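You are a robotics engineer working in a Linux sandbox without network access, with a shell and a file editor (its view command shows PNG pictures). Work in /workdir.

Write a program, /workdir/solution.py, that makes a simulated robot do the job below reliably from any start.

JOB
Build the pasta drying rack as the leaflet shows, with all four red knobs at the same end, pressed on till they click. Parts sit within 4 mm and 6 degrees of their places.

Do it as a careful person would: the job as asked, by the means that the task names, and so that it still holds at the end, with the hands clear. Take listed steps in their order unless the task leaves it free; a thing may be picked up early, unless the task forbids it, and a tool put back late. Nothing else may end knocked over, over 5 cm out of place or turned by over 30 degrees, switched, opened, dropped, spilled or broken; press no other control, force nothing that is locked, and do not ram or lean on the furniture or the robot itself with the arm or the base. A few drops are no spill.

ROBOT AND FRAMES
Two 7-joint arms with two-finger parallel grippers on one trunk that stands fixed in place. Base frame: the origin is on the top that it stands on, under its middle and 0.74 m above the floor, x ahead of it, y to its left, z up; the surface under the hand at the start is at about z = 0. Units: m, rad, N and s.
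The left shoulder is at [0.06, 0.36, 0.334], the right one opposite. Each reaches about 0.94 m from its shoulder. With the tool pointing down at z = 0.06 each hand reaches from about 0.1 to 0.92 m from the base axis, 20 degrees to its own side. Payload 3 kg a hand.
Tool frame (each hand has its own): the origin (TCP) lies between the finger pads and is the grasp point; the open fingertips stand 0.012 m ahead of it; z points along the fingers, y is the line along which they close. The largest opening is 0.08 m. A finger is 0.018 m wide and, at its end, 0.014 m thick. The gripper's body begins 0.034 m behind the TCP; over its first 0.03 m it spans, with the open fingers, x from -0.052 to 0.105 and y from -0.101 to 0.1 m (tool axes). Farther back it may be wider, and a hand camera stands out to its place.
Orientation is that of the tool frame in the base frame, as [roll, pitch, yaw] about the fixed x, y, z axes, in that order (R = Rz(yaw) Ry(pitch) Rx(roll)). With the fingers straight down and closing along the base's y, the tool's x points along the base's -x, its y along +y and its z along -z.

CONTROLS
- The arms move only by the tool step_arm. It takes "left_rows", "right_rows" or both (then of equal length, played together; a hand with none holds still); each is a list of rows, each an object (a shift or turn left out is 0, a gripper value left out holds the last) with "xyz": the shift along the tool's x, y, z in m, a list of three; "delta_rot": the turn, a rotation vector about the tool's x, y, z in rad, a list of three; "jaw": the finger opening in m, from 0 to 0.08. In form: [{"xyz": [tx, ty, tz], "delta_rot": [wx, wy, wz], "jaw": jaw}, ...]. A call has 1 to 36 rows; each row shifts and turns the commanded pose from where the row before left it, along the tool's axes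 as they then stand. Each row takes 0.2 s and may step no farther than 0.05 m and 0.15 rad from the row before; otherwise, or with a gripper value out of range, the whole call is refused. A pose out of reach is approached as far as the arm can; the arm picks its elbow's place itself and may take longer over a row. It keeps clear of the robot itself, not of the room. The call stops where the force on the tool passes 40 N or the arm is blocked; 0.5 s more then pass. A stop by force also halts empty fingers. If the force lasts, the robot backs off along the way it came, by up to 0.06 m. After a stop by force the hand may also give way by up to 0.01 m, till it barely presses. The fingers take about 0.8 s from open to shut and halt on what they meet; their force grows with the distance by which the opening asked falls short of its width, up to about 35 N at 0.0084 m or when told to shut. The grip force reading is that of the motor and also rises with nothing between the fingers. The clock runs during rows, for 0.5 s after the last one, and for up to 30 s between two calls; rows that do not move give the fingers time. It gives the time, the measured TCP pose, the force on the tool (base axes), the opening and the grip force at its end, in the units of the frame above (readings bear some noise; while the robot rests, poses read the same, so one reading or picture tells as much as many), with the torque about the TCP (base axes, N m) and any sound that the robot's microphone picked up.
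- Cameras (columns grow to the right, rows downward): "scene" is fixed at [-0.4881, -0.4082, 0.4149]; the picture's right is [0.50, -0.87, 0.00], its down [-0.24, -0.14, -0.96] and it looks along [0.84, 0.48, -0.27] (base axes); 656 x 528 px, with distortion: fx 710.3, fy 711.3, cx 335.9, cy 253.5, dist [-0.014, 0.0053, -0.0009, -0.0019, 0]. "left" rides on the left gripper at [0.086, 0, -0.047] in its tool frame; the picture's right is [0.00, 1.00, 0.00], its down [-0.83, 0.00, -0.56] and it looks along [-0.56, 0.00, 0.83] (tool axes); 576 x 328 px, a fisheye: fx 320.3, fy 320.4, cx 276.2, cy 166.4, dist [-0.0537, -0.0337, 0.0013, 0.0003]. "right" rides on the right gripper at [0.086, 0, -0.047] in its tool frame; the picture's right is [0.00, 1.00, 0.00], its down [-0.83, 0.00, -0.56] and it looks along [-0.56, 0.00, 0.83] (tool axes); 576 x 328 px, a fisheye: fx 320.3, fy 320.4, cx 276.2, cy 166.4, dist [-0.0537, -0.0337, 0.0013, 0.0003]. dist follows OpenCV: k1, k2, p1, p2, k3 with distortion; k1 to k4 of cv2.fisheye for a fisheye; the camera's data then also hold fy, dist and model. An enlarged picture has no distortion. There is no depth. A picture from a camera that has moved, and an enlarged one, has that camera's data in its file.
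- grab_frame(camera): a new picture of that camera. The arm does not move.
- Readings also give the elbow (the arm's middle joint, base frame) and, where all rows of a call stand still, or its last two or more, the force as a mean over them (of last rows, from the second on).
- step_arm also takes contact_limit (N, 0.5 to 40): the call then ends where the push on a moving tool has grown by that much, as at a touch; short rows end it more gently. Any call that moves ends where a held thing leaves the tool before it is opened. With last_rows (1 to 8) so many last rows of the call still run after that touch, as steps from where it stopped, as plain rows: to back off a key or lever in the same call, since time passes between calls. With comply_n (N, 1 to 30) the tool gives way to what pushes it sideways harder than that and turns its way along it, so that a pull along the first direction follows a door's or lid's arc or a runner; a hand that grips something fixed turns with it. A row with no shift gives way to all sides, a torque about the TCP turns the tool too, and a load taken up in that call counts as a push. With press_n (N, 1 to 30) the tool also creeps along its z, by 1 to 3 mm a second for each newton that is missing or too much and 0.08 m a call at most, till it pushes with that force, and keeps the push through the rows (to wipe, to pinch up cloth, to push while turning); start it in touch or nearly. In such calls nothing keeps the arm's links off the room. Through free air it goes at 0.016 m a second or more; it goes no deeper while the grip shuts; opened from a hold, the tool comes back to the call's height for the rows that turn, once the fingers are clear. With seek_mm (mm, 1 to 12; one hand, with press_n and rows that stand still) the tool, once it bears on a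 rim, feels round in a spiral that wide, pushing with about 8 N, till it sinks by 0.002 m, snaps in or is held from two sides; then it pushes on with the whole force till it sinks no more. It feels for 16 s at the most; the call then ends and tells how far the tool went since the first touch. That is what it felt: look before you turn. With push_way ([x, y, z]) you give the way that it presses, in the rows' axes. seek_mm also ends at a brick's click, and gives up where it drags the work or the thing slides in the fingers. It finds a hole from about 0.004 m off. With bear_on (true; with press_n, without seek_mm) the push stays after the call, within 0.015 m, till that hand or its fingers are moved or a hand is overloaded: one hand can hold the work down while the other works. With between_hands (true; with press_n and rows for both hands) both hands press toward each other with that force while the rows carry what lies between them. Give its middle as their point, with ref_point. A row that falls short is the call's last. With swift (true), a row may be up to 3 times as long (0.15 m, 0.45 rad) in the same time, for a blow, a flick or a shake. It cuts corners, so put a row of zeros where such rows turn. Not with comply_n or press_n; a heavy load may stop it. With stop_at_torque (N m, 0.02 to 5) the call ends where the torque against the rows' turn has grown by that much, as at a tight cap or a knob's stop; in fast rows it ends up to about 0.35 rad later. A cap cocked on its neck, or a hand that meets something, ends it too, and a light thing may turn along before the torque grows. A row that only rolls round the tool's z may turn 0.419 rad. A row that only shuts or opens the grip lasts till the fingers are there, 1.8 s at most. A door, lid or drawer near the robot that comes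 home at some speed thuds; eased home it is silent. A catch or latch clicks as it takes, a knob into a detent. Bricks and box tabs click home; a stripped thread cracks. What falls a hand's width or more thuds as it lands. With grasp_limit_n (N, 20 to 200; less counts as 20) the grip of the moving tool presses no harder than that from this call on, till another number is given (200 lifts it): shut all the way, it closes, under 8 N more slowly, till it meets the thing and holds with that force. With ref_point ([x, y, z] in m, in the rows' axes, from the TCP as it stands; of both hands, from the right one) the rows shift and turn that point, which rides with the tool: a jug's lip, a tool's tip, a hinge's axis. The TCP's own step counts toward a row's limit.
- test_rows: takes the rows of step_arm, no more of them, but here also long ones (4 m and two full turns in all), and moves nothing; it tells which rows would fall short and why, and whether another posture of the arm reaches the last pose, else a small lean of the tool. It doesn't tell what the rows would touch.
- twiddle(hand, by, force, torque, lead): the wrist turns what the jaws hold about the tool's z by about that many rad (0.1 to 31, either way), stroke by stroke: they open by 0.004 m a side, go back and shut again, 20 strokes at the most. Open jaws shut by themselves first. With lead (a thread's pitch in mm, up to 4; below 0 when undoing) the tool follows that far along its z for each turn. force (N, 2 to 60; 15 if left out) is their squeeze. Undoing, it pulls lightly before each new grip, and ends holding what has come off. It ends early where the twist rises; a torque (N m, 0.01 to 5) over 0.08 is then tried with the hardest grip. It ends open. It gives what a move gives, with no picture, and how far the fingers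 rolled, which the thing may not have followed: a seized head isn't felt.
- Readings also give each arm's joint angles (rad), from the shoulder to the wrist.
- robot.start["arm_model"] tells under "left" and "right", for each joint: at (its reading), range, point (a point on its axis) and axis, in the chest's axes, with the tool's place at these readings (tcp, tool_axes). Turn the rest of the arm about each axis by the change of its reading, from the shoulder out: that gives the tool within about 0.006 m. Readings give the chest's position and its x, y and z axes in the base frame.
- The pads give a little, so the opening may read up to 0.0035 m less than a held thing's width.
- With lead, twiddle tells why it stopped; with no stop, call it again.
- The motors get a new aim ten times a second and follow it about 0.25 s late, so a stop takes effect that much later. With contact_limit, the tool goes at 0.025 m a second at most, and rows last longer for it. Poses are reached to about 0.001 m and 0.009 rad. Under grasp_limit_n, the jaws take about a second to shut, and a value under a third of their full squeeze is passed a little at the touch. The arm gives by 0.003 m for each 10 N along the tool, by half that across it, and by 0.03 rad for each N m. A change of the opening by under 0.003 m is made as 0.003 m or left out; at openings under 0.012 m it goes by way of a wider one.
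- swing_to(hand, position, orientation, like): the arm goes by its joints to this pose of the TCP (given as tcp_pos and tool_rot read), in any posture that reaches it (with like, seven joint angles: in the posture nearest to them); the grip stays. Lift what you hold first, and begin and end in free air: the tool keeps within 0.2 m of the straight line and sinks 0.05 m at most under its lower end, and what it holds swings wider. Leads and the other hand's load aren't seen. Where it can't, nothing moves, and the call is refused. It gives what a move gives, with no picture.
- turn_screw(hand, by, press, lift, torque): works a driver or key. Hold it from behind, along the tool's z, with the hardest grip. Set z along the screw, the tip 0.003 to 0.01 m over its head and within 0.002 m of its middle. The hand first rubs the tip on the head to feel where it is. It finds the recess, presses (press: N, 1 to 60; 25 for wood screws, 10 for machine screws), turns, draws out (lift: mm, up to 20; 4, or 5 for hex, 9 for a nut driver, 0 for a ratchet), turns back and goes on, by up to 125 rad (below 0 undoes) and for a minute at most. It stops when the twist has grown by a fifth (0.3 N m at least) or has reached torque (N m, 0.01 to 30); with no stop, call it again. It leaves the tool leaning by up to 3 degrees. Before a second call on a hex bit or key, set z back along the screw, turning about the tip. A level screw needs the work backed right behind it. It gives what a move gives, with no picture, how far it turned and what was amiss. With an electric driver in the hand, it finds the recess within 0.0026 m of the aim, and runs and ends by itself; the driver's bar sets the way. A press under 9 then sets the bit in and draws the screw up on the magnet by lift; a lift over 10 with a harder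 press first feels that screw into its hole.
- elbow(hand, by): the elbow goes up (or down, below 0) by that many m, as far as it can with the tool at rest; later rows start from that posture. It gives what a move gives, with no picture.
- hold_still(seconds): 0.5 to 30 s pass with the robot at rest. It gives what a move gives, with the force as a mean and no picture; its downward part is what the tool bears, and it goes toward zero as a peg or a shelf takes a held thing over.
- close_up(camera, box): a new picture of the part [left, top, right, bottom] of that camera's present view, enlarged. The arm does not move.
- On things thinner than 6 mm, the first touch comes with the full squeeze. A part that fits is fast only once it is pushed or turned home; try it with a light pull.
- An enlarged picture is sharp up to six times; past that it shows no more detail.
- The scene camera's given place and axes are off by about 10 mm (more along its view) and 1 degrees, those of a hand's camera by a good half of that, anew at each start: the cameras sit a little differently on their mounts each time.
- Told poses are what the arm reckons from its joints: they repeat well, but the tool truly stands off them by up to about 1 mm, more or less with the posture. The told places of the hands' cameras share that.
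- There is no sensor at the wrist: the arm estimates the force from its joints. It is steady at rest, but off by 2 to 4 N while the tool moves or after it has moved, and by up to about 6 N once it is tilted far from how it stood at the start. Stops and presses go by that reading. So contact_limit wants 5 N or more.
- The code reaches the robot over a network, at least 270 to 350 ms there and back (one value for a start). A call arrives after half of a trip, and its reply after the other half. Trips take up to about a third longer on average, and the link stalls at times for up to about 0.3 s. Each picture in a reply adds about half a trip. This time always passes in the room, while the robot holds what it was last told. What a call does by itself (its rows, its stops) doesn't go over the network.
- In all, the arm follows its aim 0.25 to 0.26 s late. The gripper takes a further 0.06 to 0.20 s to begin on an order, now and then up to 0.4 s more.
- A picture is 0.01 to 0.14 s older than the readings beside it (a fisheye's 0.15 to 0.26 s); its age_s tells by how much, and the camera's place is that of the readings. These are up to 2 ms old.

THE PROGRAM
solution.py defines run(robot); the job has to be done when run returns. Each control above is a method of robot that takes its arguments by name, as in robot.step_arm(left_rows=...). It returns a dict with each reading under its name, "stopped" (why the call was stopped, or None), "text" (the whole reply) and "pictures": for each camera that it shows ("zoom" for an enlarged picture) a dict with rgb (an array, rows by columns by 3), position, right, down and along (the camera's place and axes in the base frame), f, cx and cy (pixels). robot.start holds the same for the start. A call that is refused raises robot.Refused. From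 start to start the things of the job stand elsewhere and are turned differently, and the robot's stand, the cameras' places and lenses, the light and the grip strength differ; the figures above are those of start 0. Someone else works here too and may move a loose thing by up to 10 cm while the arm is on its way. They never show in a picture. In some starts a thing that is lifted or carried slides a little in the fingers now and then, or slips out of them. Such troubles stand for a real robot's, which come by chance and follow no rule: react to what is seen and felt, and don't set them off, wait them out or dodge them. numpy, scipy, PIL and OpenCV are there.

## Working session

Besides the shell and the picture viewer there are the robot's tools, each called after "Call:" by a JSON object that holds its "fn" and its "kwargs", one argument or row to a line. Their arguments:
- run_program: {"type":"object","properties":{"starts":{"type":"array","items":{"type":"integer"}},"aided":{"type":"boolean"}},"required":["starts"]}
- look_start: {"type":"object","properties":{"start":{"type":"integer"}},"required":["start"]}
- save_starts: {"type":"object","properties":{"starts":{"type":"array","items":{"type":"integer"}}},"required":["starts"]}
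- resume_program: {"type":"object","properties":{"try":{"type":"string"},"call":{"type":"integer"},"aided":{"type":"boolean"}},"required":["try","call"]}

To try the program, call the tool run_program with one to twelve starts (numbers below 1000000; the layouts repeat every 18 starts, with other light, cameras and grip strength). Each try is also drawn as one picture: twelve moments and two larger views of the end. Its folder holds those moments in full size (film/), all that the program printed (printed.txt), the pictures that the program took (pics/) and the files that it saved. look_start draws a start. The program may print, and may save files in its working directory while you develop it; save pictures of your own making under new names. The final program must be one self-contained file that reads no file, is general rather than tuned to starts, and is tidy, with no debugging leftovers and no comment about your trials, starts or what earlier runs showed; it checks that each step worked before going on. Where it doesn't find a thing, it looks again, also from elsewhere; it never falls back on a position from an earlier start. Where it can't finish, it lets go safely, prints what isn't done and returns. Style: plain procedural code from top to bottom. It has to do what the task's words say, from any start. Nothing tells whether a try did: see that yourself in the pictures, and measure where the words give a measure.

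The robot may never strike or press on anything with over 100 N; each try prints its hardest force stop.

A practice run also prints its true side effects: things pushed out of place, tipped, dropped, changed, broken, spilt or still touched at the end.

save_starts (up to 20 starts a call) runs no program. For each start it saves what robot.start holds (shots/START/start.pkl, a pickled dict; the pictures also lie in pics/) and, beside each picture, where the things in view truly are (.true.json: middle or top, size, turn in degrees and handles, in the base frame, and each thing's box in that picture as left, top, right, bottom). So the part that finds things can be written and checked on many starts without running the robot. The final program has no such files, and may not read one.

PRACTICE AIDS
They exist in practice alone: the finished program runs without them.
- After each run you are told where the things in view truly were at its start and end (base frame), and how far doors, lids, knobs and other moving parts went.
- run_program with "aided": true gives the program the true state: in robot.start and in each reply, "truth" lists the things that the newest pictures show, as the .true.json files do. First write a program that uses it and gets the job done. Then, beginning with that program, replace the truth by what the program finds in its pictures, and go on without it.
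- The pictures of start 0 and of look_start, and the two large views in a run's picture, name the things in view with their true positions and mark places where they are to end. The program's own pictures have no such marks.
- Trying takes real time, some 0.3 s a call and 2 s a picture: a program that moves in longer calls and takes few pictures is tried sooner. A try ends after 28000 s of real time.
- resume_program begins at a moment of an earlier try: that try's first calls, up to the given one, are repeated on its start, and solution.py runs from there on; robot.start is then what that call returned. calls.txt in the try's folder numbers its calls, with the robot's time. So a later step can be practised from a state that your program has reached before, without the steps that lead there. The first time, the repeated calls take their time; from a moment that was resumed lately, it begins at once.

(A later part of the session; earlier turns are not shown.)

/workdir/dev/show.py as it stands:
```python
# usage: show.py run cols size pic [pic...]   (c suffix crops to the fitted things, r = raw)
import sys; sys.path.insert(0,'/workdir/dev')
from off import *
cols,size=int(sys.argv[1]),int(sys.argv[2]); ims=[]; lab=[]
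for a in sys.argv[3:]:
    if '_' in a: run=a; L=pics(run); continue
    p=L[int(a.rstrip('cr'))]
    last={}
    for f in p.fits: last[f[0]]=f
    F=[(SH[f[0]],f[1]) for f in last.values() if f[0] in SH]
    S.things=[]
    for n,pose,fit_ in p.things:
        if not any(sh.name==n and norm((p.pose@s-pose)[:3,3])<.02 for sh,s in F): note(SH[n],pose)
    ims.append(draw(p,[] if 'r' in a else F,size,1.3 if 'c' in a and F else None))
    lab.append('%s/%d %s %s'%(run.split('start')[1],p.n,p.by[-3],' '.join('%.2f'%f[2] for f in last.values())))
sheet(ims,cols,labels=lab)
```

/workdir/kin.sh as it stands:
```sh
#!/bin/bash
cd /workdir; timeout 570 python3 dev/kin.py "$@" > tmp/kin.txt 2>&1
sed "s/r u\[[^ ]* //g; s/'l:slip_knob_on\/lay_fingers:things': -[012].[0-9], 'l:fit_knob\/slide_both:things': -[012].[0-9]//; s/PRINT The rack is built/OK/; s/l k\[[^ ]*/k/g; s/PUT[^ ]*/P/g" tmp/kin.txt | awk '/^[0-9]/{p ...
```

```bash
cd /workdir && ./kin.sh 9 10 11 12 13 14 15 16 17 | sed 's/{.*}//' | cut -c1-200
```

```text
9: 63s 477 calls base [370. 135. -90.]    r t[0,0,0][0,0,180] l r[10,-15,-3][30,0,0] l r[0,0,0][10,0,0] l r[0,-15,0] l r[0,30,180] K K K K OK.
10: 79s 533 calls base [360. 175. -90.]    r t[0,0,0][0,0,180] l r[0,-15,0][20,0,0] l r[0,-15,0][10,0,0] l r[0,30,180] l r[12,29,-174] K K k P K k P K OK.
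11: 69s 508 calls base [370. 150. -90.]    r t[0,0,0][0,0,180] l r[0,-15,0][20,0,0] l r[0,0,0][10,0,0] l r[0,30,180] l r[12,29,-174] K K K k P K OK.
12: 82s 525 calls base [390.  90. -85.]    r t[0,0,0][0,0,180] l r[0,-15,0][20,0,0] l r[0,-15,0][10,0,0] l r[12,29,-174] l r[0,45,180] K k P K k P K k P K OK.
13: 98s 579 calls base [370.  -0. -90.]    r t[0,0,0][0,0,180] l r[10,-15,-3][30,0,0] l r[0,-15,0][10,0,0] l r[12,29,-174] r r[0,0,0] P l r[10,0,0][10,0,0] k P K k P K k P K k P K OK.
14: 63s 473 calls base [370. 135. -85.]    r t[0,0,0][0,0,180] l r[0,-15,0][30,0,0] l r[0,-15,0][20,0,0] l r[12,29,-174] l r[0,45,180] K K K K OK.
15: 82s 543 calls base [370.  60. -90.]    r t[0,0,0][0,0,180] l r[0,-15,0][20,0,0] l r[0,-15,0][10,0,0] l r[12,29,-174] r r[0,0,0][-10,0,0] P l r[0,-15,0] K k P K k P K k P K OK.
16: 72s 524 calls base [370.   5. -90.]    r t[0,0,0][0,0,180] l r[0,-15,0][20,0,0] l r[0,-15,0][10,0,0] l r[0,30,180] l r[12,29,-174] K k P K k P K k P K OK.
17: 79s 525 calls base [350. 100. -90.]    r t[0,0,180] l r[0,-15,0][30,0,0] l r[0,30,180][10,0,0] l r[12,29,-174] l r[12,29,-174] K k P K k P K k P K OK.
```

Call:
{"fn": "run_program", "kwargs": {
  "starts": [133,134,135,136,137,140,141,142,143,144,145,147],
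  "aided": true
}}

```text
start 133: the program ran to its end; ended at 1473 s after 695 calls; force stops 0; side effects: none; picture: runs/035_start133/film.png
truly, at the start (base frame, m): pasta rack base middle [0.258, 0.034, 0.019], turned 0.0 degrees; flour tray middle [0.434, -0.143, 0.018], turned 45.0 degrees; rack upright middle [0.321, -0.25, 0.094], turned -93.0 degrees; rack upright middle [0.318, -0.315, 0.094], turned -93.0 degrees; drying rod middle [0.242, 0.335, 0.027], turned -178.0 degrees; drying rod middle [0.292, 0.337, 0.027], turned -178.0 degrees; drying rod middle [0.343, 0.339, 0.027], turned -178.0 degrees; drying rod middle [0.392, 0.34, 0.027], turned 2.0 degrees; rod knob middle [0.243, -0.101, 0.021], turned -3.0 degrees; rod knob middle [0.24, -0.16, 0.021], turned -3.0 degrees; rod knob middle [0.303, -0.104, 0.021], turned -3.0 degrees; rod knob middle [0.3, -0.163, 0.021], turned -3.0 degrees; pasta rack leaflet middle [0.567, 0.323, 0.133], turned -84.0 degrees; upright board middle [0.323, -0.205, 0.015], turned -93.0 degrees
truly, at the end (base frame, m): pasta rack base middle [0.381, 0.069, 0.019], turned 90.0 degrees; flour tray middle [0.382, 0.069, 0.04], turned 90.0 degrees; rack upright middle [0.38, 0.159, 0.094], turned -89.0 degrees; rack upright middle [0.382, -0.02, 0.094], turned -89.0 degrees; drying rod middle [0.447, 0.073, 0.159], turned -179.0 degrees; drying rod middle [0.403, 0.072, 0.159], turned -179.0 degrees; drying rod middle [0.359, 0.072, 0.159], turned -179.0 degrees; drying rod middle [0.315, 0.072, 0.159], turned -179.0 degrees; rod knob middle [0.36, -0.038, 0.159], turned 1.0 degrees; rod knob middle [0.448, -0.037, 0.159], turned 1.0 degrees; rod knob middle [0.317, -0.037, 0.159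], turned 1.0 degrees; rod knob middle [0.404, -0.037, 0.159], turned 1.0 degrees; gingham napkin middle [0.326, -0.518, 0.021], its own corners [[0.291, -0.467, 0.0], [0.237, -0.538, 0.0], [0.437, -0.616, 0.0], [0.397, -0.449, 0.0]], 32% lying open; pasta rack leaflet middle [0.567, 0.323, 0.133], turned -84.0 degrees; rod board middle [0.318, 0.338, 0.014], turned -88.0 degrees
Setback: the base did not follow the hand.
The rack is built.

start 134: the program ran to its end; ended at 1283 s after 540 calls; force stops 0; side effects: none; picture: runs/035_start134/film.png
truly, at the start (base frame, m): pasta rack base middle [0.291, 0.128, 0.019], turned 93.0 degrees; flour tray middle [0.43, -0.101, 0.018], turned -125.0 degrees; rack upright middle [0.328, -0.21, 0.094], turned -90.0 degrees; rack upright middle [0.328, -0.275, 0.094], turned -90.0 degrees; drying rod middle [0.24, 0.502, 0.027], turned 175.0 degrees; drying rod middle [0.29, 0.497, 0.027], turned 175.0 degrees; drying rod middle [0.341, 0.492, 0.027], turned 175.0 degrees; drying rod middle [0.39, 0.488, 0.027], turned -5.0 degrees; rod knob middle [0.243, -0.065, 0.021], turned 0.0 degrees; rod knob middle [0.243, -0.125, 0.021], turned 0.0 degrees; rod knob middle [0.303, -0.065, 0.021], turned 0.0 degrees; rod knob middle [0.303, -0.125, 0.021], turned 0.0 degrees; pasta rack leaflet middle [0.581, 0.361, 0.133], turned -82.0 degrees; rod board middle [0.315, 0.495, 0.014], turned -95.0 degrees; upright board middle [0.328, -0.165, 0.015], turned -90.0 degrees
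truly, at the end (base frame, m): pasta rack base middle [0.369, 0.135, 0.019], turned 90.0 degrees; flour tray middle [0.37, 0.137, 0.04], turned -90.0 degrees; rack upright middle [0.369, 0.228, 0.094], turned 90.0 degrees; rack upright middle [0.369, 0.046, 0.094], turned 90.0 degrees; drying rod middle [0.241, 0.502, 0.027], turned 175.0 degrees; drying rod middle [0.391, 0.207, 0.158], turned 163.0 degrees; drying rod middle [0.347, 0.146, 0.159], turned 180.0 degrees; drying rod middle [0.303, 0.147, 0.159], turned 180.0 degrees; rod knob middle [0.243, -0.065, 0.021], turned 0.0 degrees; rod knob middle [0.243, -0.125, 0.021], turned 0.0 degrees; rod knob middle [0.303, -0.065, 0.021], turned 0.0 degrees; rod knob middle [0.303, -0.125, 0.021], turned 0.0 degrees; gingham napkin middle [0.326, -0.468, 0.021], its own corners [[0.291, -0.417, 0.0], [0.237, -0.488, 0.0], [0.437, -0.566, 0.0], [0.397, -0.399, 0.0]], 32% lying open; pasta rack leaflet middle [0.581, 0.361, 0.133], turned -82.0 degrees; rod board middle [0.316, 0.494, 0.014], turned -95.0 degrees
Setback: the rod missed its hole.
Setback: the left hand does not get to the end of the rod.
Setback: the left hand does not get to the end of the rod.
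Setback: the left hand does not get to the end of the rod.
Setback: the left hand does not get to the end of the rod.
Setback: the left hand does not get to the end of the rod.
Setback: the left hand does not get to the end of the rod.
Setback: the left hand does not get to the end of the rod.
Setback: the left hand does not get to the end of the rod.
Giving up, as 9 tries have failed. Not done: rod 3, rod 4, knob 1, knob 2, knob 3, knob 4, truing up.

start 135: the program ran to its end; ended at 1427 s after 657 calls; force stops 0; side effects: none; picture: runs/035_start135/film.png
truly, at the start (base frame, m): pasta rack base middle [0.191, 0.157, 0.019], turned -166.0 degrees; flour tray middle [0.404, -0.114, 0.018], turned 83.0 degrees; rack upright middle [0.332, -0.206, 0.094], turned -107.0 degrees; rack upright middle [0.314, -0.268, 0.094], turned -107.0 degrees; drying rod middle [0.251, 0.443, 0.027], turned 170.0 degrees; drying rod middle [0.301, 0.435, 0.027], turned 170.0 degrees; drying rod middle [0.351, 0.426, 0.027], turned 170.0 degrees; drying rod middle [0.4, 0.418, 0.027], turned -10.0 degrees; rod knob middle [0.292, -0.043, 0.021], turned -17.0 degrees; rod knob middle [0.275, -0.1, 0.021], turned -17.0 degrees; rod knob middle [0.35, -0.06, 0.021], turned -17.0 degrees; rod knob middle [0.333, -0.117, 0.021], turned -17.0 degrees; pasta rack leaflet middle [0.574, 0.363, 0.133], turned -91.0 degrees; rod board middle [0.325, 0.43, 0.014], turned -100.0 degrees; upright board middle [0.345, -0.163, 0.015], turned -107.0 degrees
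truly, at the end (base frame, m): pasta rack base middle [0.369, 0.134, 0.019], turned -90.0 degrees; flour tray middle [0.369, 0.135, 0.04], turned 90.0 degrees; rack upright middle [0.369, 0.225, 0.094], turned -90.0 degrees; rack upright middle [0.369, 0.044, 0.094], turned -90.0 degrees; drying rod middle [0.435, 0.136, 0.159], turned -180.0 degrees; drying rod middle [0.391, 0.136, 0.159], turned 180.0 degrees; drying rod middle [0.347, 0.136, 0.159], turned 180.0 degrees; drying rod middle [0.303, 0.137, 0.159], turned 180.0 degrees; rod knob middle [0.347, 0.027, 0.159], turned 0.0 degrees; rod knob middle [0.436, 0.027, 0.159], turned 0.0 degrees; rod knob middle [0.302, 0.027, 0.159], turned 0.0 degrees; rod knob middle [0.39, 0.027, 0.159], turned 0.0 degrees; gingham napkin middle [0.326, -0.468, 0.021], its own corners [[0.291, -0.417, 0.0], [0.237, -0.488, 0.0], [0.437, -0.566, 0.0], [0.397, -0.399, 0.0]], 32% lying open; pasta rack leaflet middle [0.574, 0.363, 0.133], turned -91.0 degrees; rod board middle [0.325, 0.43, 0.014], turned -100.0 degrees
The rack is built.

start 136: the program ran to its end; ended at 1712 s after 769 calls; force stops 0; side effects: none; picture: runs/035_start136/film.png
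truly, at the start (base frame, m): pasta rack base middle [0.136, 0.159, 0.019], turned 180.0 degrees; flour tray middle [0.354, -0.048, 0.018], turned -121.0 degrees; rack upright middle [0.271, -0.214, 0.094], turned -89.0 degrees; rack upright middle [0.272, -0.279, 0.094], turned -89.0 degrees; drying rod middle [0.194, 0.472, 0.027], turned -175.0 degrees; drying rod middle [0.244, 0.477, 0.027], turned -175.0 degrees; drying rod middle [0.295, 0.481, 0.027], turned -175.0 degrees; drying rod middle [0.344, 0.485, 0.027], turned 5.0 degrees; rod knob middle [0.183, -0.071, 0.021], turned 1.0 degrees; rod knob middle [0.184, -0.131, 0.021], turned 1.0 degrees; rod knob middle [0.243, -0.07, 0.021], turned 1.0 degrees; rod knob middle [0.244, -0.13, 0.021], turned 1.0 degrees; pasta rack leaflet middle [0.553, 0.433, 0.133], turned -90.0 degrees; rod board middle [0.269, 0.479, 0.014], turned -85.0 degrees
truly, at the end (base frame, m): pasta rack base middle [0.359, 0.175, 0.019], turned -90.0 degrees; flour tray middle [0.359, 0.175, 0.04], turned -91.0 degrees; rack upright middle [0.359, 0.265, 0.094], turned 90.0 degrees; rack upright middle [0.359, 0.086, 0.094], turned 90.0 degrees; drying rod middle [0.426, 0.176, 0.159], turned 180.0 degrees; drying rod middle [0.381, 0.176, 0.159], turned 180.0 degrees; drying rod middle [0.338, 0.176, 0.159], turned 180.0 degrees; drying rod middle [0.294, 0.177, 0.159], turned 180.0 degrees; rod knob middle [0.337, 0.067, 0.159], turned 0.0 degrees; rod knob middle [0.425, 0.067, 0.159], turned 0.0 degrees; rod knob middle [0.294, 0.068, 0.159], turned 0.0 degrees; rod knob middle [0.381, 0.067, 0.159], turned 0.0 degrees; pasta rack leaflet middle [0.553, 0.433, 0.133], turned -90.0 degrees; gingham napkin middle [0.276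, -0.468, 0.021], its own corners [[0.241, -0.417, 0.0], [0.187, -0.488, 0.0], [0.387, -0.566, 0.0], [0.347, -0.399, 0.0]], 32% lying open; rod board middle [0.271, 0.479, 0.014], turned -85.0 degrees
Setback: the rod slipped out of the fingers.
The rack is built.

start 137: the program ran to its end; ended at 1667 s after 755 calls; force stops 0; side effects: none; picture: runs/035_start137/film.png
truly, at the start (base frame, m): pasta rack base middle [0.317, 0.15, 0.019], turned -97.0 degrees; flour tray middle [0.429, -0.099, 0.018], turned -33.0 degrees; rack upright middle [0.318, -0.198, 0.094], turned -89.0 degrees; rack upright middle [0.319, -0.263, 0.094], turned -89.0 degrees; drying rod middle [0.253, 0.446, 0.027], turned -165.0 degrees; drying rod middle [0.302, 0.459, 0.027], turned -165.0 degrees; drying rod middle [0.351, 0.473, 0.027], turned -165.0 degrees; drying rod middle [0.398, 0.486, 0.027], turned 15.0 degrees; rod knob middle [0.231, -0.055, 0.021], turned 1.0 degrees; rod knob middle [0.232, -0.114, 0.021], turned 1.0 degrees; rod knob middle [0.291, -0.054, 0.021], turned 1.0 degrees; rod knob middle [0.292, -0.114, 0.021], turned 1.0 degrees; pasta rack leaflet middle [0.609, 0.427, 0.133], turned -91.0 degrees; rod board middle [0.326, 0.466, 0.014], turned -75.0 degrees; upright board middle [0.317, -0.153, 0.015], turned -89.0 degrees
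truly, at the end (base frame, m): pasta rack base middle [0.37, 0.151, 0.019], turned -90.0 degrees; flour tray middle [0.37, 0.151, 0.04], turned -90.0 degrees; rack upright middle [0.37, 0.241, 0.094], turned 90.0 degrees; rack upright middle [0.37, 0.06, 0.094], turned 90.0 degrees; drying rod middle [0.437, 0.152, 0.159], turned 180.0 degrees; drying rod middle [0.393, 0.152, 0.159], turned -180.0 degrees; drying rod middle [0.348, 0.152, 0.159], turned -180.0 degrees; drying rod middle [0.304, 0.153, 0.159], turned -180.0 degrees; rod knob middle [0.348, 0.043, 0.159], turned 0.0 degrees; rod knob middle [0.436, 0.043, 0.159], turned 0.0 degrees; rod knob middle [0.304, 0.043, 0.159], turned 0.0 degrees; rod knob middle [0.393, 0.043, 0.159], turned 0.0 degrees; gingham napkin middle [0.326, -0.468, 0.021], its own corners [[0.291, -0.417, 0.0], [0.237, -0.488, 0.0], [0.437, -0.566, 0.0], [0.397, -0.399, 0.0]], 32% lying open; pasta rack leaflet middle [0.609, 0.427, 0.133], turned -91.0 degrees; rod board middle [0.326, 0.466, 0.014], turned -75.0 degrees
Setback: the tray slipped out of the fingers.
The rack is built.

start 140: the program ran to its end; ended at 1338 s after 639 calls; force stops 0; side effects: none; picture: runs/035_start140/film.png
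truly, at the start (base frame, m): pasta rack base middle [0.256, 0.154, 0.019], turned 14.0 degrees; flour tray middle [0.43, -0.068, 0.018], turned -90.0 degrees; rack upright middle [0.422, -0.2, 0.094], turned -72.0 degrees; rack upright middle [0.442, -0.262, 0.094], turned -72.0 degrees; drying rod middle [0.239, 0.398, 0.027], turned -170.0 degrees; drying rod middle [0.289, 0.406, 0.027], turned -170.0 degrees; drying rod middle [0.339, 0.415, 0.027], turned -170.0 degrees; drying rod middle [0.387, 0.423, 0.027], turned 10.0 degrees; rod knob middle [0.297, -0.088, 0.021], turned 18.0 degrees; rod knob middle [0.315, -0.145, 0.021], turned 18.0 degrees; rod knob middle [0.354, -0.07, 0.021], turned 18.0 degrees; rod knob middle [0.372, -0.127, 0.021], turned 18.0 degrees; pasta rack leaflet middle [0.585, 0.349, 0.133], turned -91.0 degrees; rod board middle [0.313, 0.411, 0.014], turned -80.0 degrees; upright board middle [0.408, -0.157, 0.015], turned -72.0 degrees
truly, at the end (base frame, m): pasta rack base middle [0.37, 0.134, 0.019], turned 95.0 degrees; flour tray middle [0.37, 0.133, 0.04], turned -85.0 degrees; rack upright middle [0.363, 0.224, 0.094], turned 96.0 degrees; rack upright middle [0.378, 0.045, 0.094], turned 96.0 degrees; drying rod middle [0.436, 0.142, 0.159], turned -175.0 degrees; drying rod middle [0.392, 0.139, 0.159], turned -175.0 degrees; drying rod middle [0.348, 0.135, 0.159], turned -175.0 degrees; drying rod middle [0.304, 0.129, 0.159], turned -175.0 degrees; rod knob middle [0.402, 0.03, 0.159], turned 5.0 degrees; rod knob middle [0.446, 0.034, 0.159], turned 5.0 degrees; rod knob middle [0.313, 0.021, 0.159], turned 5.0 degrees; rod knob middle [0.358, 0.026, 0.159], turned 5.0 degrees; gingham napkin middle [0.326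, -0.468, 0.021], its own corners [[0.291, -0.417, 0.0], [0.237, -0.488, 0.0], [0.437, -0.566, 0.0], [0.397, -0.399, 0.0]], 32% lying open; pasta rack leaflet middle [0.585, 0.349, 0.133], turned -91.0 degrees; rod board middle [0.313, 0.411, 0.014], turned -80.0 degrees
The rack is built.

start 141: the program ran to its end; ended at 1675 s after 767 calls; force stops 0; side effects: none; picture: runs/035_start141/film.png
truly, at the start (base frame, m): pasta rack base middle [0.339, -0.02, 0.019], turned 0.0 degrees; flour tray middle [0.432, -0.208, 0.018], turned -73.0 degrees; rack upright middle [0.326, -0.301, 0.094], turned -100.0 degrees; rack upright middle [0.315, -0.365, 0.094], turned -100.0 degrees; drying rod middle [0.257, 0.364, 0.027], turned -164.0 degrees; drying rod middle [0.306, 0.378, 0.027], turned -164.0 degrees; drying rod middle [0.355, 0.392, 0.027], turned -164.0 degrees; drying rod middle [0.402, 0.406, 0.027], turned 16.0 degrees; rod knob middle [0.266, -0.144, 0.021], turned -10.0 degrees; rod knob middle [0.256, -0.203, 0.021], turned -10.0 degrees; rod knob middle [0.326, -0.154, 0.021], turned -10.0 degrees; rod knob middle [0.316, -0.213, 0.021], turned -10.0 degrees; pasta rack leaflet middle [0.597, 0.302, 0.133], turned -93.0 degrees; upright board middle [0.334, -0.256, 0.015], turned -100.0 degrees
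truly, at the end (base frame, m): pasta rack base middle [0.369, 0.06, 0.019], turned 90.0 degrees; flour tray middle [0.369, 0.06, 0.04], turned -90.0 degrees; rack upright middle [0.369, 0.15, 0.094], turned -90.0 degrees; rack upright middle [0.369, -0.03, 0.094], turned -90.0 degrees; drying rod middle [0.435, 0.061, 0.159], turned -180.0 degrees; drying rod middle [0.391, 0.061, 0.159], turned -180.0 degrees; drying rod middle [0.347, 0.061, 0.159], turned -180.0 degrees; drying rod middle [0.303, 0.061, 0.159], turned 180.0 degrees; rod knob middle [0.347, -0.048, 0.159], turned 0.0 degrees; rod knob middle [0.435, -0.048, 0.159], turned -180.0 degrees; rod knob middle [0.303, -0.048, 0.159], turned 0.0 degrees; rod knob middle [0.392, -0.048, 0.159], turned -180.0 degrees; gingham napkin middle [0.326, -0.568, 0.021], its own corners [[0.291, -0.517, 0.0], [0.237, -0.588, 0.0], [0.437, -0.666, 0.0], [0.397, -0.499, 0.0]], 32% lying open; rod board middle [0.33, 0.385, 0.014], turned -74.0 degrees; pasta rack leaflet middle [0.597, 0.302, 0.133], turned -93.0 degrees; upright board middle [0.334, -0.256, 0.015], turned -100.0 degrees
Setback: the base did not follow the hand.
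The rack is built.

start 142: the program ran to its end; ended at 1765 s after 762 calls; force stops 0; side effects: none; picture: runs/035_start142/film.png
truly, at the start (base frame, m): pasta rack base middle [0.228, -0.006, 0.019], turned -1.0 degrees; flour tray middle [0.446, -0.198, 0.018], turned -15.0 degrees; rack upright middle [0.387, -0.362, 0.094], turned -84.0 degrees; rack upright middle [0.394, -0.426, 0.094], turned -84.0 degrees; drying rod middle [0.251, 0.367, 0.027], turned 153.0 degrees; drying rod middle [0.296, 0.345, 0.027], turned 153.0 degrees; drying rod middle [0.341, 0.322, 0.027], turned 153.0 degrees; drying rod middle [0.385, 0.299, 0.027], turned -27.0 degrees; rod knob middle [0.288, -0.227, 0.021], turned 6.0 degrees; rod knob middle [0.294, -0.286, 0.021], turned 6.0 degrees; rod knob middle [0.347, -0.22, 0.021], turned 6.0 degrees; rod knob middle [0.354, -0.28, 0.021], turned 6.0 degrees; pasta rack leaflet middle [0.602, 0.263, 0.133], turned -92.0 degrees; upright board middle [0.383, -0.317, 0.015], turned -84.0 degrees; gingham napkin middle [0.326, -0.618, 0.021], its own corners [[0.291, -0.567, 0.0], [0.237, -0.638, 0.0], [0.437, -0.716, 0.0], [0.397, -0.549, 0.0]], 32% lying open
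truly, at the end (base frame, m): pasta rack base middle [0.371, 0.004, 0.019], turned -90.0 degrees; flour tray middle [0.372, 0.004, 0.04], turned 90.0 degrees; rack upright middle [0.371, -0.086, 0.094], turned 90.0 degrees; rack upright middle [0.372, 0.095, 0.094], turned 90.0 degrees; drying rod middle [0.437, 0.006, 0.159], turned 180.0 degrees; drying rod middle [0.394, 0.006, 0.159], turned 180.0 degrees; drying rod middle [0.349, 0.006, 0.159], turned 180.0 degrees; drying rod middle [0.306, 0.007, 0.159], turned 180.0 degrees; rod knob middle [0.394, -0.103, 0.159], turned 0.0 degrees; rod knob middle [0.437, -0.103, 0.159], turned 0.0 degrees; rod knob middle [0.305, -0.103, 0.159], turned 0.0 degrees; rod knob middle [0.349, -0.103, 0.159], turned 0.0 degrees; gingham napkin middle [0.326, -0.618, 0.021], its own corners [[0.291, -0.567, 0.0], [0.237, -0.638, 0.0], [0.437, -0.716, 0.0], [0.397, -0.549, 0.0]], 32% lying open; upright board middle [0.383, -0.317, 0.015], turned -84.0 degrees; rod board middle [0.32, 0.332, 0.014], turned -117.0 degrees; pasta rack leaflet middle [0.602, 0.263, 0.133], turned -92.0 degrees
Setback: the rod slipped out of the fingers.
The rack is built.

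start 143: the program ran to its end; ended at 319 s after 133 calls; force stops 0; side effects: none; picture: runs/035_start143/film.png
truly, at the start (base frame, m): pasta rack base middle [0.215, 0.112, 0.019], turned 164.0 degrees; flour tray middle [0.411, -0.115, 0.018], turned -107.0 degrees; rack upright middle [0.302, -0.258, 0.094], turned -94.0 degrees; drying rod middle [0.221, 0.39, 0.027], turned -179.0 degrees; drying rod middle [0.272, 0.391, 0.027], turned -179.0 degrees; drying rod middle [0.322, 0.392, 0.027], turned -179.0 degrees; drying rod middle [0.372, 0.393, 0.027], turned 1.0 degrees; rod knob middle [0.226, -0.108, 0.021], turned -4.0 degrees; rod knob middle [0.222, -0.168, 0.021], turned -4.0 degrees; rod knob middle [0.286, -0.112, 0.021], turned -4.0 degrees; rod knob middle [0.282, -0.171, 0.021], turned -4.0 degrees; pasta rack leaflet middle [0.544, 0.343, 0.133], turned -95.0 degrees; rod board middle [0.297, 0.391, 0.014], turned -89.0 degrees
truly, at the end (base frame, m): pasta rack base middle [0.15, 0.115, 0.019], turned 165.0 degrees; flour tray middle [0.411, -0.115, 0.018], turned -107.0 degrees; rack upright middle [0.302, -0.258, 0.094], turned -94.0 degrees; rack upright middle [0.297, -0.323, 0.094], turned -94.0 degrees; drying rod middle [0.221, 0.39, 0.027], turned -179.0 degrees; drying rod middle [0.272, 0.391, 0.027], turned -179.0 degrees; drying rod middle [0.322, 0.392, 0.027], turned -179.0 degrees; drying rod middle [0.372, 0.393, 0.027], turned 1.0 degrees; rod knob middle [0.226, -0.108, 0.021], turned -4.0 degrees; rod knob middle [0.222, -0.168, 0.021], turned -4.0 degrees; rod knob middle [0.286, -0.112, 0.021], turned -4.0 degrees; rod knob middle [0.282, -0.171, 0.021], turned -4.0 degrees;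 pasta rack leaflet middle [0.544, 0.343, 0.133], turned -95.0 degrees; gingham napkin middle [0.326, -0.518, 0.021], its own corners [[0.291, -0.467, 0.0], [0.237, -0.538, 0.0], [0.436, -0.616, 0.0], [0.397, -0.449, 0.0]], 32% lying open; rod board middle [0.297, 0.391, 0.014], turned -89.0 degrees
Setback: the base has been moved.
Setback: there is no room to turn the base.
Setback: there is no room to turn the base.
Setback: there is no room to turn the base.
Setback: there is no room to turn the base.
Setback: there is no room to turn the base.
Setback: there is no room to turn the base.
Setback: there is no room to turn the base.
Setback: there is no room to turn the base.
Giving up, as 9 tries have failed. Not done: setting the base, upright 1, upright 2, the tray, rod 1, rod 2, rod 3, rod 4, knob 1, knob 2, knob 3, knob 4, truing up.

start 144: the program ran to its end; ended at 1502 s after 706 calls; force stops 0; side effects: none; picture: runs/035_start144/film.png
truly, at the start (base frame, m): pasta rack base middle [0.238, 0.144, 0.019], turned 61.0 degrees; flour tray middle [0.372, -0.082, 0.018], turned 171.0 degrees; rack upright middle [0.278, -0.21, 0.094], turned -90.0 degrees; rack upright middle [0.278, -0.275, 0.094], turned -90.0 degrees; drying rod middle [0.196, 0.512, 0.027], turned -178.0 degrees; drying rod middle [0.246, 0.514, 0.027], turned -178.0 degrees; drying rod middle [0.297, 0.515, 0.027], turned -178.0 degrees; drying rod middle [0.346, 0.517, 0.027], turned 2.0 degrees; rod knob middle [0.193, -0.065, 0.021], turned 0.0 degrees; rod knob middle [0.193, -0.125, 0.021], turned 0.0 degrees; rod knob middle [0.253, -0.065, 0.021], turned 0.0 degrees; rod knob middle [0.253, -0.125, 0.021], turned 0.0 degrees; pasta rack leaflet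 middle [0.547, 0.341, 0.133], turned -95.0 degrees; rod board middle [0.271, 0.514, 0.014], turned -88.0 degrees; upright board middle [0.278, -0.165, 0.015], turned -90.0 degrees
truly, at the end (base frame, m): pasta rack base middle [0.351, 0.128, 0.019], turned 90.0 degrees; flour tray middle [0.352, 0.128, 0.04], turned 90.0 degrees; rack upright middle [0.351, 0.219, 0.094], turned 90.0 degrees; rack upright middle [0.352, 0.038, 0.094], turned 90.0 degrees; drying rod middle [0.417, 0.13, 0.159], turned -180.0 degrees; drying rod middle [0.373, 0.13, 0.159], turned -180.0 degrees; drying rod middle [0.329, 0.131, 0.159], turned -180.0 degrees; drying rod middle [0.285, 0.131, 0.159], turned -179.0 degrees; rod knob middle [0.33, 0.022, 0.159], turned 0.0 degrees; rod knob middle [0.418, 0.021, 0.159], turned 0.0 degrees; rod knob middle [0.286, 0.022, 0.159], turned 1.0 degrees; rod knob middle [0.374, 0.021, 0.159], turned 0.0 degrees; pasta rack leaflet middle [0.547, 0.341, 0.133], turned -95.0 degrees; gingham napkin middle [0.276, -0.468, 0.021], its own corners [[0.241, -0.417, 0.0], [0.187, -0.488, 0.0], [0.387, -0.566, 0.0], [0.347, -0.399, 0.0]], 32% lying open; rod board middle [0.272, 0.514, 0.014], turned -88.0 degrees
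The rack is built.

start 145: the program ran to its end; ended at 1596 s after 734 calls; force stops 0; side effects: none; picture: runs/035_start145/film.png
truly, at the start (base frame, m): pasta rack base middle [0.352, 0.095, 0.019], turned -175.0 degrees; flour tray middle [0.425, -0.042, 0.018], turned 167.0 degrees; rack upright middle [0.388, -0.209, 0.094], turned -74.0 degrees; rack upright middle [0.407, -0.272, 0.094], turned -74.0 degrees; drying rod middle [0.237, 0.499, 0.027], turned 157.0 degrees; drying rod middle [0.284, 0.479, 0.027], turned 157.0 degrees; drying rod middle [0.331, 0.46, 0.027], turned 157.0 degrees; drying rod middle [0.376, 0.44, 0.027], turned -23.0 degrees; rod knob middle [0.266, -0.094, 0.021], turned 16.0 degrees; rod knob middle [0.283, -0.152, 0.021], turned 16.0 degrees; rod knob middle [0.323, -0.077, 0.021], turned 16.0 degrees; rod knob middle [0.34, -0.135, 0.021], turned 16.0 degrees; pasta rack leaflet middle [0.596, 0.356, 0.133], turned -90.0 degrees; upright board middle [0.376, -0.166, 0.015], turned -74.0 degrees; rod board middle [0.307, 0.47, 0.014], turned -113.0 degrees
truly, at the end (base frame, m): pasta rack base middle [0.371, 0.152, 0.019], turned -90.0 degrees; flour tray middle [0.37, 0.151, 0.04], turned -90.0 degrees; rack upright middle [0.371, 0.242, 0.094], turned 90.0 degrees; rack upright middle [0.37, 0.062, 0.094], turned 90.0 degrees; drying rod middle [0.437, 0.153, 0.159], turned 180.0 degrees; drying rod middle [0.393, 0.153, 0.159], turned 180.0 degrees; drying rod middle [0.349, 0.153, 0.159], turned 180.0 degrees; drying rod middle [0.304, 0.153, 0.159], turned 180.0 degrees; rod knob middle [0.392, 0.044, 0.159], turned 0.0 degrees; rod knob middle [0.436, 0.044, 0.159], turned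 0.0 degrees; rod knob middle [0.303, 0.044, 0.159], turned 0.0 degrees; rod knob middle [0.348, 0.044, 0.159], turned 0.0 degrees; gingham napkin middle [0.326, -0.468, 0.021], its own corners [[0.291, -0.417, 0.0], [0.237, -0.488, 0.0], [0.437, -0.566, 0.0], [0.397, -0.399, 0.0]], 32% lying open; pasta rack leaflet middle [0.596, 0.356, 0.133], turned -90.0 degrees; rod board middle [0.307, 0.47, 0.014], turned -113.0 degrees
Setback: the knob slipped out of the fingers.
The rack is built.

start 147: the program ran to its end; ended at 1907 s after 837 calls; force stops 0; side effects: none; picture: runs/035_start147/film.png
truly, at the start (base frame, m): pasta rack base middle [0.229, -0.007, 0.019], turned -105.0 degrees; flour tray middle [0.403, -0.28, 0.018], turned 160.0 degrees; rack upright middle [0.304, -0.363, 0.094], turned -89.0 degrees; rack upright middle [0.305, -0.428, 0.094], turned -89.0 degrees; drying rod middle [0.257, 0.328, 0.027], turned -173.0 degrees; drying rod middle [0.307, 0.334, 0.027], turned -173.0 degrees; drying rod middle [0.357, 0.341, 0.027], turned -173.0 degrees; drying rod middle [0.406, 0.347, 0.027], turned 7.0 degrees; rod knob middle [0.216, -0.22, 0.021], turned 1.0 degrees; rod knob middle [0.217, -0.28, 0.021], turned 1.0 degrees; rod knob middle [0.276, -0.218, 0.021], turned 1.0 degrees; rod knob middle [0.277, -0.278, 0.021], turned 1.0 degrees; pasta rack leaflet middle [0.606, 0.233, 0.133], turned -89.0 degrees; upright board middle [0.303, -0.318, 0.015], turned -89.0 degrees; gingham napkin middle [0.326, -0.618, 0.021], its own corners [[0.291, -0.567, 0.0], [0.237, -0.638, 0.0], [0.436, -0.716, 0.0], [0.397, -0.549, 0.0]], 32% lying open; rod board middle [0.332, 0.338, 0.014], turned -83.0 degrees
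truly, at the end (base frame, m): pasta rack base middle [0.37, 0.036, 0.019], turned -90.0 degrees; flour tray middle [0.369, 0.035, 0.04], turned 90.0 degrees; rack upright middle [0.369, -0.054, 0.094], turned 90.0 degrees; rack upright middle [0.37, 0.127, 0.094], turned 90.0 degrees; drying rod middle [0.436, 0.038, 0.159], turned 180.0 degrees; drying rod middle [0.391, 0.038, 0.159], turned 180.0 degrees; drying rod middle [0.347, 0.038, 0.159], turned 180.0 degrees; drying rod middle [0.303, 0.038, 0.159], turned 180.0 degrees; rod knob middle [0.391, -0.071, 0.159], turned 0.0 degrees; rod knob middle [0.436, -0.071, 0.159], turned 180.0 degrees; rod knob middle [0.303, -0.071, 0.159], turned 0.0 degrees; rod knob middle [0.346, -0.071, 0.159], turned 180.0 degrees; gingham napkin middle [0.326, -0.618, 0.021], its own corners [[0.291, -0.567, 0.0], [0.237, -0.638, 0.0], [0.436, -0.716, 0.0], [0.397, -0.549, 0.0]], 32% lying open; rod board middle [0.332, 0.338, 0.014], turned -83.0 degrees; upright board middle [0.303, -0.318, 0.015], turned -89.0 degrees; pasta rack leaflet middle [0.606, 0.233, 0.133], turned -89.0 degrees
Setback: the fingers missed the knob.
The rack is built.
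```

```bash
cd /workdir; ./t 035_start134 'fit_rod .0.022' 42 250; ./t 035_start143 'set_base' 16 200
```

```text
== 035_start134
#277 617.3s > fit_rod [0.022]
 inspect 70 b[370.3,136.0,32.3]0.75 u[-84.4,-1.0]0.79 u[90.0,-0.7]0.90 r[-95.8,-67.8]0.87 r[-95.5,-24.0]0.87
#284 631.2s > lay_fingers [left,
#288 643.1s > lay_fingers [left,
 best rod [71,72] T[300.1,591.6,27.6][-0.0,0.3,-95.5] d [-0.6 0. 2.9 -0.1 4.6 -0. ] q 0.83
 locate rod [71,72] T[300.2,591.6,27.7][-0.0,0.4,-95.5] d [0. 0. 0.1 -0.1 0.5 -0.2] q 0.83
#297 663.7s > pick [left,rodT[300.2,591.6,27.7][0.0,0.4,-95.5],[T[56.5,-0.0,-1.9][-180.0,15.0,-180.0],0.01,0.019,[0.0,
 locate rod [73] T[299.7,592.6,27.8][0.0,0.4,-95.4] d [-1. -0.6 0.1 -0. -0. 2.5] q 0.82
 best rod [73] T[299.7,592.3,27.8][0.0,0.4,-95.4] d [0.4 0. 0. -0. 0. -0.1] q 0.84
 locate upright [74,75] T[369.3,220.3,160.4][0.1,2.4,-90.1] d [-0. 0.2 -0.2 0.9 -1.9 -0.5] q 0.84
 best rod [74,75] T[392.2,456.2,161.4][-0.1,-0.2,-90.2] d [0.6 1.1 -0.1 0. -4.7 -3.7] q 0.84
 steer True [-0.8,-0.1,-0.5] [-0.8,-0.5,-0.1] [-2.8 0.8 2.2]
 locate upright [76] T[369.5,220.0,160.2][0.0,2.5,-90.0] d [-0. -0. -0. -0. 0.2 0. ] q 0.91
 steer True [1.3,-0.4,-0.1] [1.3,-0.3,0.1] [-3.8 -0.2 -0.5]
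#325 724.3s > find_threaded [0.022]
 best rod [77,78] T[390.9,300.5,163.9][-0.0,2.6,-90.1] d [0.2 -0.5 3.4 -0.1 45.5 -2.4] q 0.71
 best rod [77,78] T[390.9,300.5,163.5][-0.0,2.5,-90.1] d [20. 0. -0.4 -0. -2.9 -0.1] q 0.70
 locate rod [79] T[390.9,300.2,163.5][-0.0,2.5,-90.0] d [0.3 -0.1 0. 0. -0.2 1.5] q 0.76
 best rod [79] T[390.9,300.0,163.5][-0.0,2.4,-90.0] d [0.2 -0. 0. 0. -0.2 0. ] q 0.76
 locate upright [80,81] T[369.8,46.2,160.4][0.1,0.1,-90.2] d [-0. 0.2 -0.2 1.1 -0.9 -0.9] q 0.90
 best rod [80,81] T[391.0,283.6,160.8][-0.1,0.2,-89.8] d [-0.5 0.3 0.7 0. 5.2 1.6] q 0.83
 steer True [-0.1,0.0,-0.1] [-0.1,0.4,-0.8] [-4.1 -0.5 0.9]
 locate upright [82] T[369.7,36.5,160.1][0.0,3.9,-90.1] d [0. -0.1 -0. -0.4 0.8 0.2] q 0.92
#357 787.2s PRINT Setback: the rod missed its hole. ['fit_rod','enter_hole']
#359 789.3s > find_rack []
 inspect 86 b[370.2,136.2,32.3]0.75 u[-94.9,-0.7]0.77 u[90.3,-0.7]0.82 r[-105.7,-67.0]0.93 r[-105.1,-23.6]0.93
#374 827.6s > fit_rod [0.022]
 inspect 88 b[370.4,135.8,32.0]0.70 u[-95.0,-0.6]0.79 u[90.0,-0.7]0.84 r[-106.1,-67.2]0.93 r[-105.4,-23.6]0.90
#382 848.4s > lay_fingers [left,
#383 853.7s PRINT Setback: the left hand does not get to the end of the rod. ['fit_rod','lay_fingers']
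#385 856.1s > find_rack []
 inspect 92 b[370.4,135.8,32.3]0.76 u[-95.4,-0.2]0.72 u[90.1,-0.7]0.84 r[-106.0,-67.3]0.83 r[-105.5,-23.5]0.84
#398 894.7s > fit_rod [0.022]
 inspect 94 b[370.3,135.9,32.2]0.74 u[-95.3,-0.3]0.70 u[90.0,-0.8]0.85 r[-106.0,-67.3]0.83 r[-105.5,-23.4]0.85
#404 911.8s > lay_fingers [left,
#405 916.8s PRINT Setback: the left hand does not get to the end of the rod. ['fit_rod','lay_fingers']
#407 919.2s > find_rack []
 inspect 98 b[370.3,136.2,32.3]0.86 u[-95.2,-0.5]0.84 u[90.0,-0.7]0.88 r[-105.9,-67.1]0.92 r[-105.3,-23.6]0.76
#419 954.8s > fit_rod [0.022]
 inspect 100 b[370.5,136.1,32.4]0.87 u[-95.2,-0.4]0.81 u[90.1,-0.7]0.88 r[-106.0,-67.1]0.88 r[-102.0,-23.4]0.67
#425 971.9s > lay_fingers [left,
== 035_start143
#32 41.3s > set_base []
 best base [14,15] T[215.6,112.8,31.7][-0.1,0.1,164.4] d [0.8 0.8 0.6 -1. 1.2 -0.3] q 0.97
 locate base [14,15] T[215.5,112.7,31.7][-0.1,0.1,164.4] d [0.1 0.1 0. -0.1 -0.3 0.1] q 0.97
 locate base [17] T[215.9,113.1,31.7][-0.1,0.1,164.4] d [-0.3 -0.4 -0. -0. 0. 0.6] q 0.08
 best base [17] T[217.1,114.2,31.7][-0.1,0.1,164.4] d [-0.9 -1.4 0. -0. 0. 0.7] q 0.12
#41 91.7s PRINT Setback: the base has been moved. ['set_base','close_on']
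#43 94.4s > set_base []
 best base [18,19] T[217.0,105.5,61.1][-4.0,-11.1,162.6] d [-3.4 6.5 29.4 -70.7 -193.1 -37.2] q 0.29
 locate base [18,19] T[215.9,103.9,58.8][-3.0,-11.9,161.9] d [0. 2. -2.2 15.1 -14.5 -13.5] q 0.32
#47 104.8s > survey [base]
 best base [28,29] T[150.1,114.8,32.0][0.1,0.2,165.0] d [2.1 -0. 0.1 1.4 2.6 0.5] q 0.98
 locate base [28,29] T[149.9,114.8,32.0][0.1,0.1,165.0] d [0.2 -0. 0. 0.3 -0.8 0. ] q 0.98
#73 176.9s PRINT Setback: there is no room to turn the base. ['set_base']
#75 181.6s > set_base []
 best base [31,32] T[150.2,114.7,32.1][0.1,0.1,165.0] d [2. 0.3 0.1 1.5 2.3 -0.4] q 0.98
```

```bash
cd /workdir && python3 dev/show.py 3 560 035_start134 80 81 82 85 86 88; grep -h -A1 "steer True" runs/035_start134/trace.txt | head -30 | cut -c1-150
```

```text
     steer True [-0.2, 0.3, -0.3]  [-0.4 -2.3  1.3]
     locate upright [29] T[369.4, 226.3, 159.7][0.0, -0.1, -90.1] d [ 0.  -0.  -0.  -0.2 -0.2 -0.2] q 0.95
--
     steer True [0.5, 0.2, 0.2]  [ 1.5 -2.1  1.3]
     locate upright [35] T[369.9, 46.9, 159.9][-0.0, -0.4, -90.0] d [ 0.  -0.1 -0.  -1.3 -1.4 -1.5] q 0.88
--
     steer True [-0.2, -0.5, -0.0] [-0.2, -0.8, 0.1] [-3.6  0.3  2.4]
     locate upright [48] T[369.7, 225.1, 160.3][0.1, 0.1, -90.2] d [ 0.  -0.  -0.   0.2  0.  -0.1] q 0.96
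     steer True [-0.1, 0.1, -0.0] [-0.1, 0.1, 0.3] [-2.6  2.7  1.3]
#173 396.1s > find_threaded [-0.066]
--
     steer True [0.1, -0.9, -1.1] [0.1, -0.2, -0.1] [-2.7  1.6  0.1]
     locate upright [54] T[370.3, 45.1, 160.3][0.1, 0.1, -90.3] d [ 0.   0.  -0.   0.3 -0.1 -0.2] q 0.98
     steer True [0.2, -0.5, 0.9] [0.2, -0.0, -0.3] [-1.8  0.6  0.1]
  #203 457.0s fit_rod  -> None
--
     steer True [-0.2, 0.9, -0.4] [-0.2, 0.3, -0.6] [-3.5 -0.2 -0.5]
     locate upright [62] T[369.3, 220.2, 160.3][-0.0, 2.3, -90.0] d [-0.  -0.   0.  -0.2  0.2  0.1] q 0.92
     steer True [0.3, -0.3, 0.3] [0.3, -0.0, 0.3] [-2.8  1.6 -0.2]
#245 552.7s > find_threaded [-0.022]
--
     steer True [0.3, 0.7, 0.6] [0.3, 0.4, -0.3] [-3.8  1.5 -0.1]
     locate upright [68] T[370.0, 45.5, 160.4][0.1, 0.1, -90.1] d [ 0.  -0.  -0.   0.2 -0.  -0.1] q 0.93
     steer True [-0.3, -0.7, -0.6] [-0.3, -0.2, -0.4] [-4.8  2.3  0.7]
  #277 617.3s fit_rod  -> None
--
     steer True [-0.8, -0.1, -0.5] [-0.8, -0.5, -0.1] [-2.8  0.8  2.2]
     locate upright [76] T[369.5, 220.0, 160.2][0.0, 2.5, -90.0] d [-0.  -0.  -0.  -0.   0.2  0. ] q 0.91
     steer True [1.3, -0.4, -0.1] [1.3, -0.3, 0.1] [-3.8 -0.2 -0.5]
#325 724.3s > find_threaded [0.022]
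```

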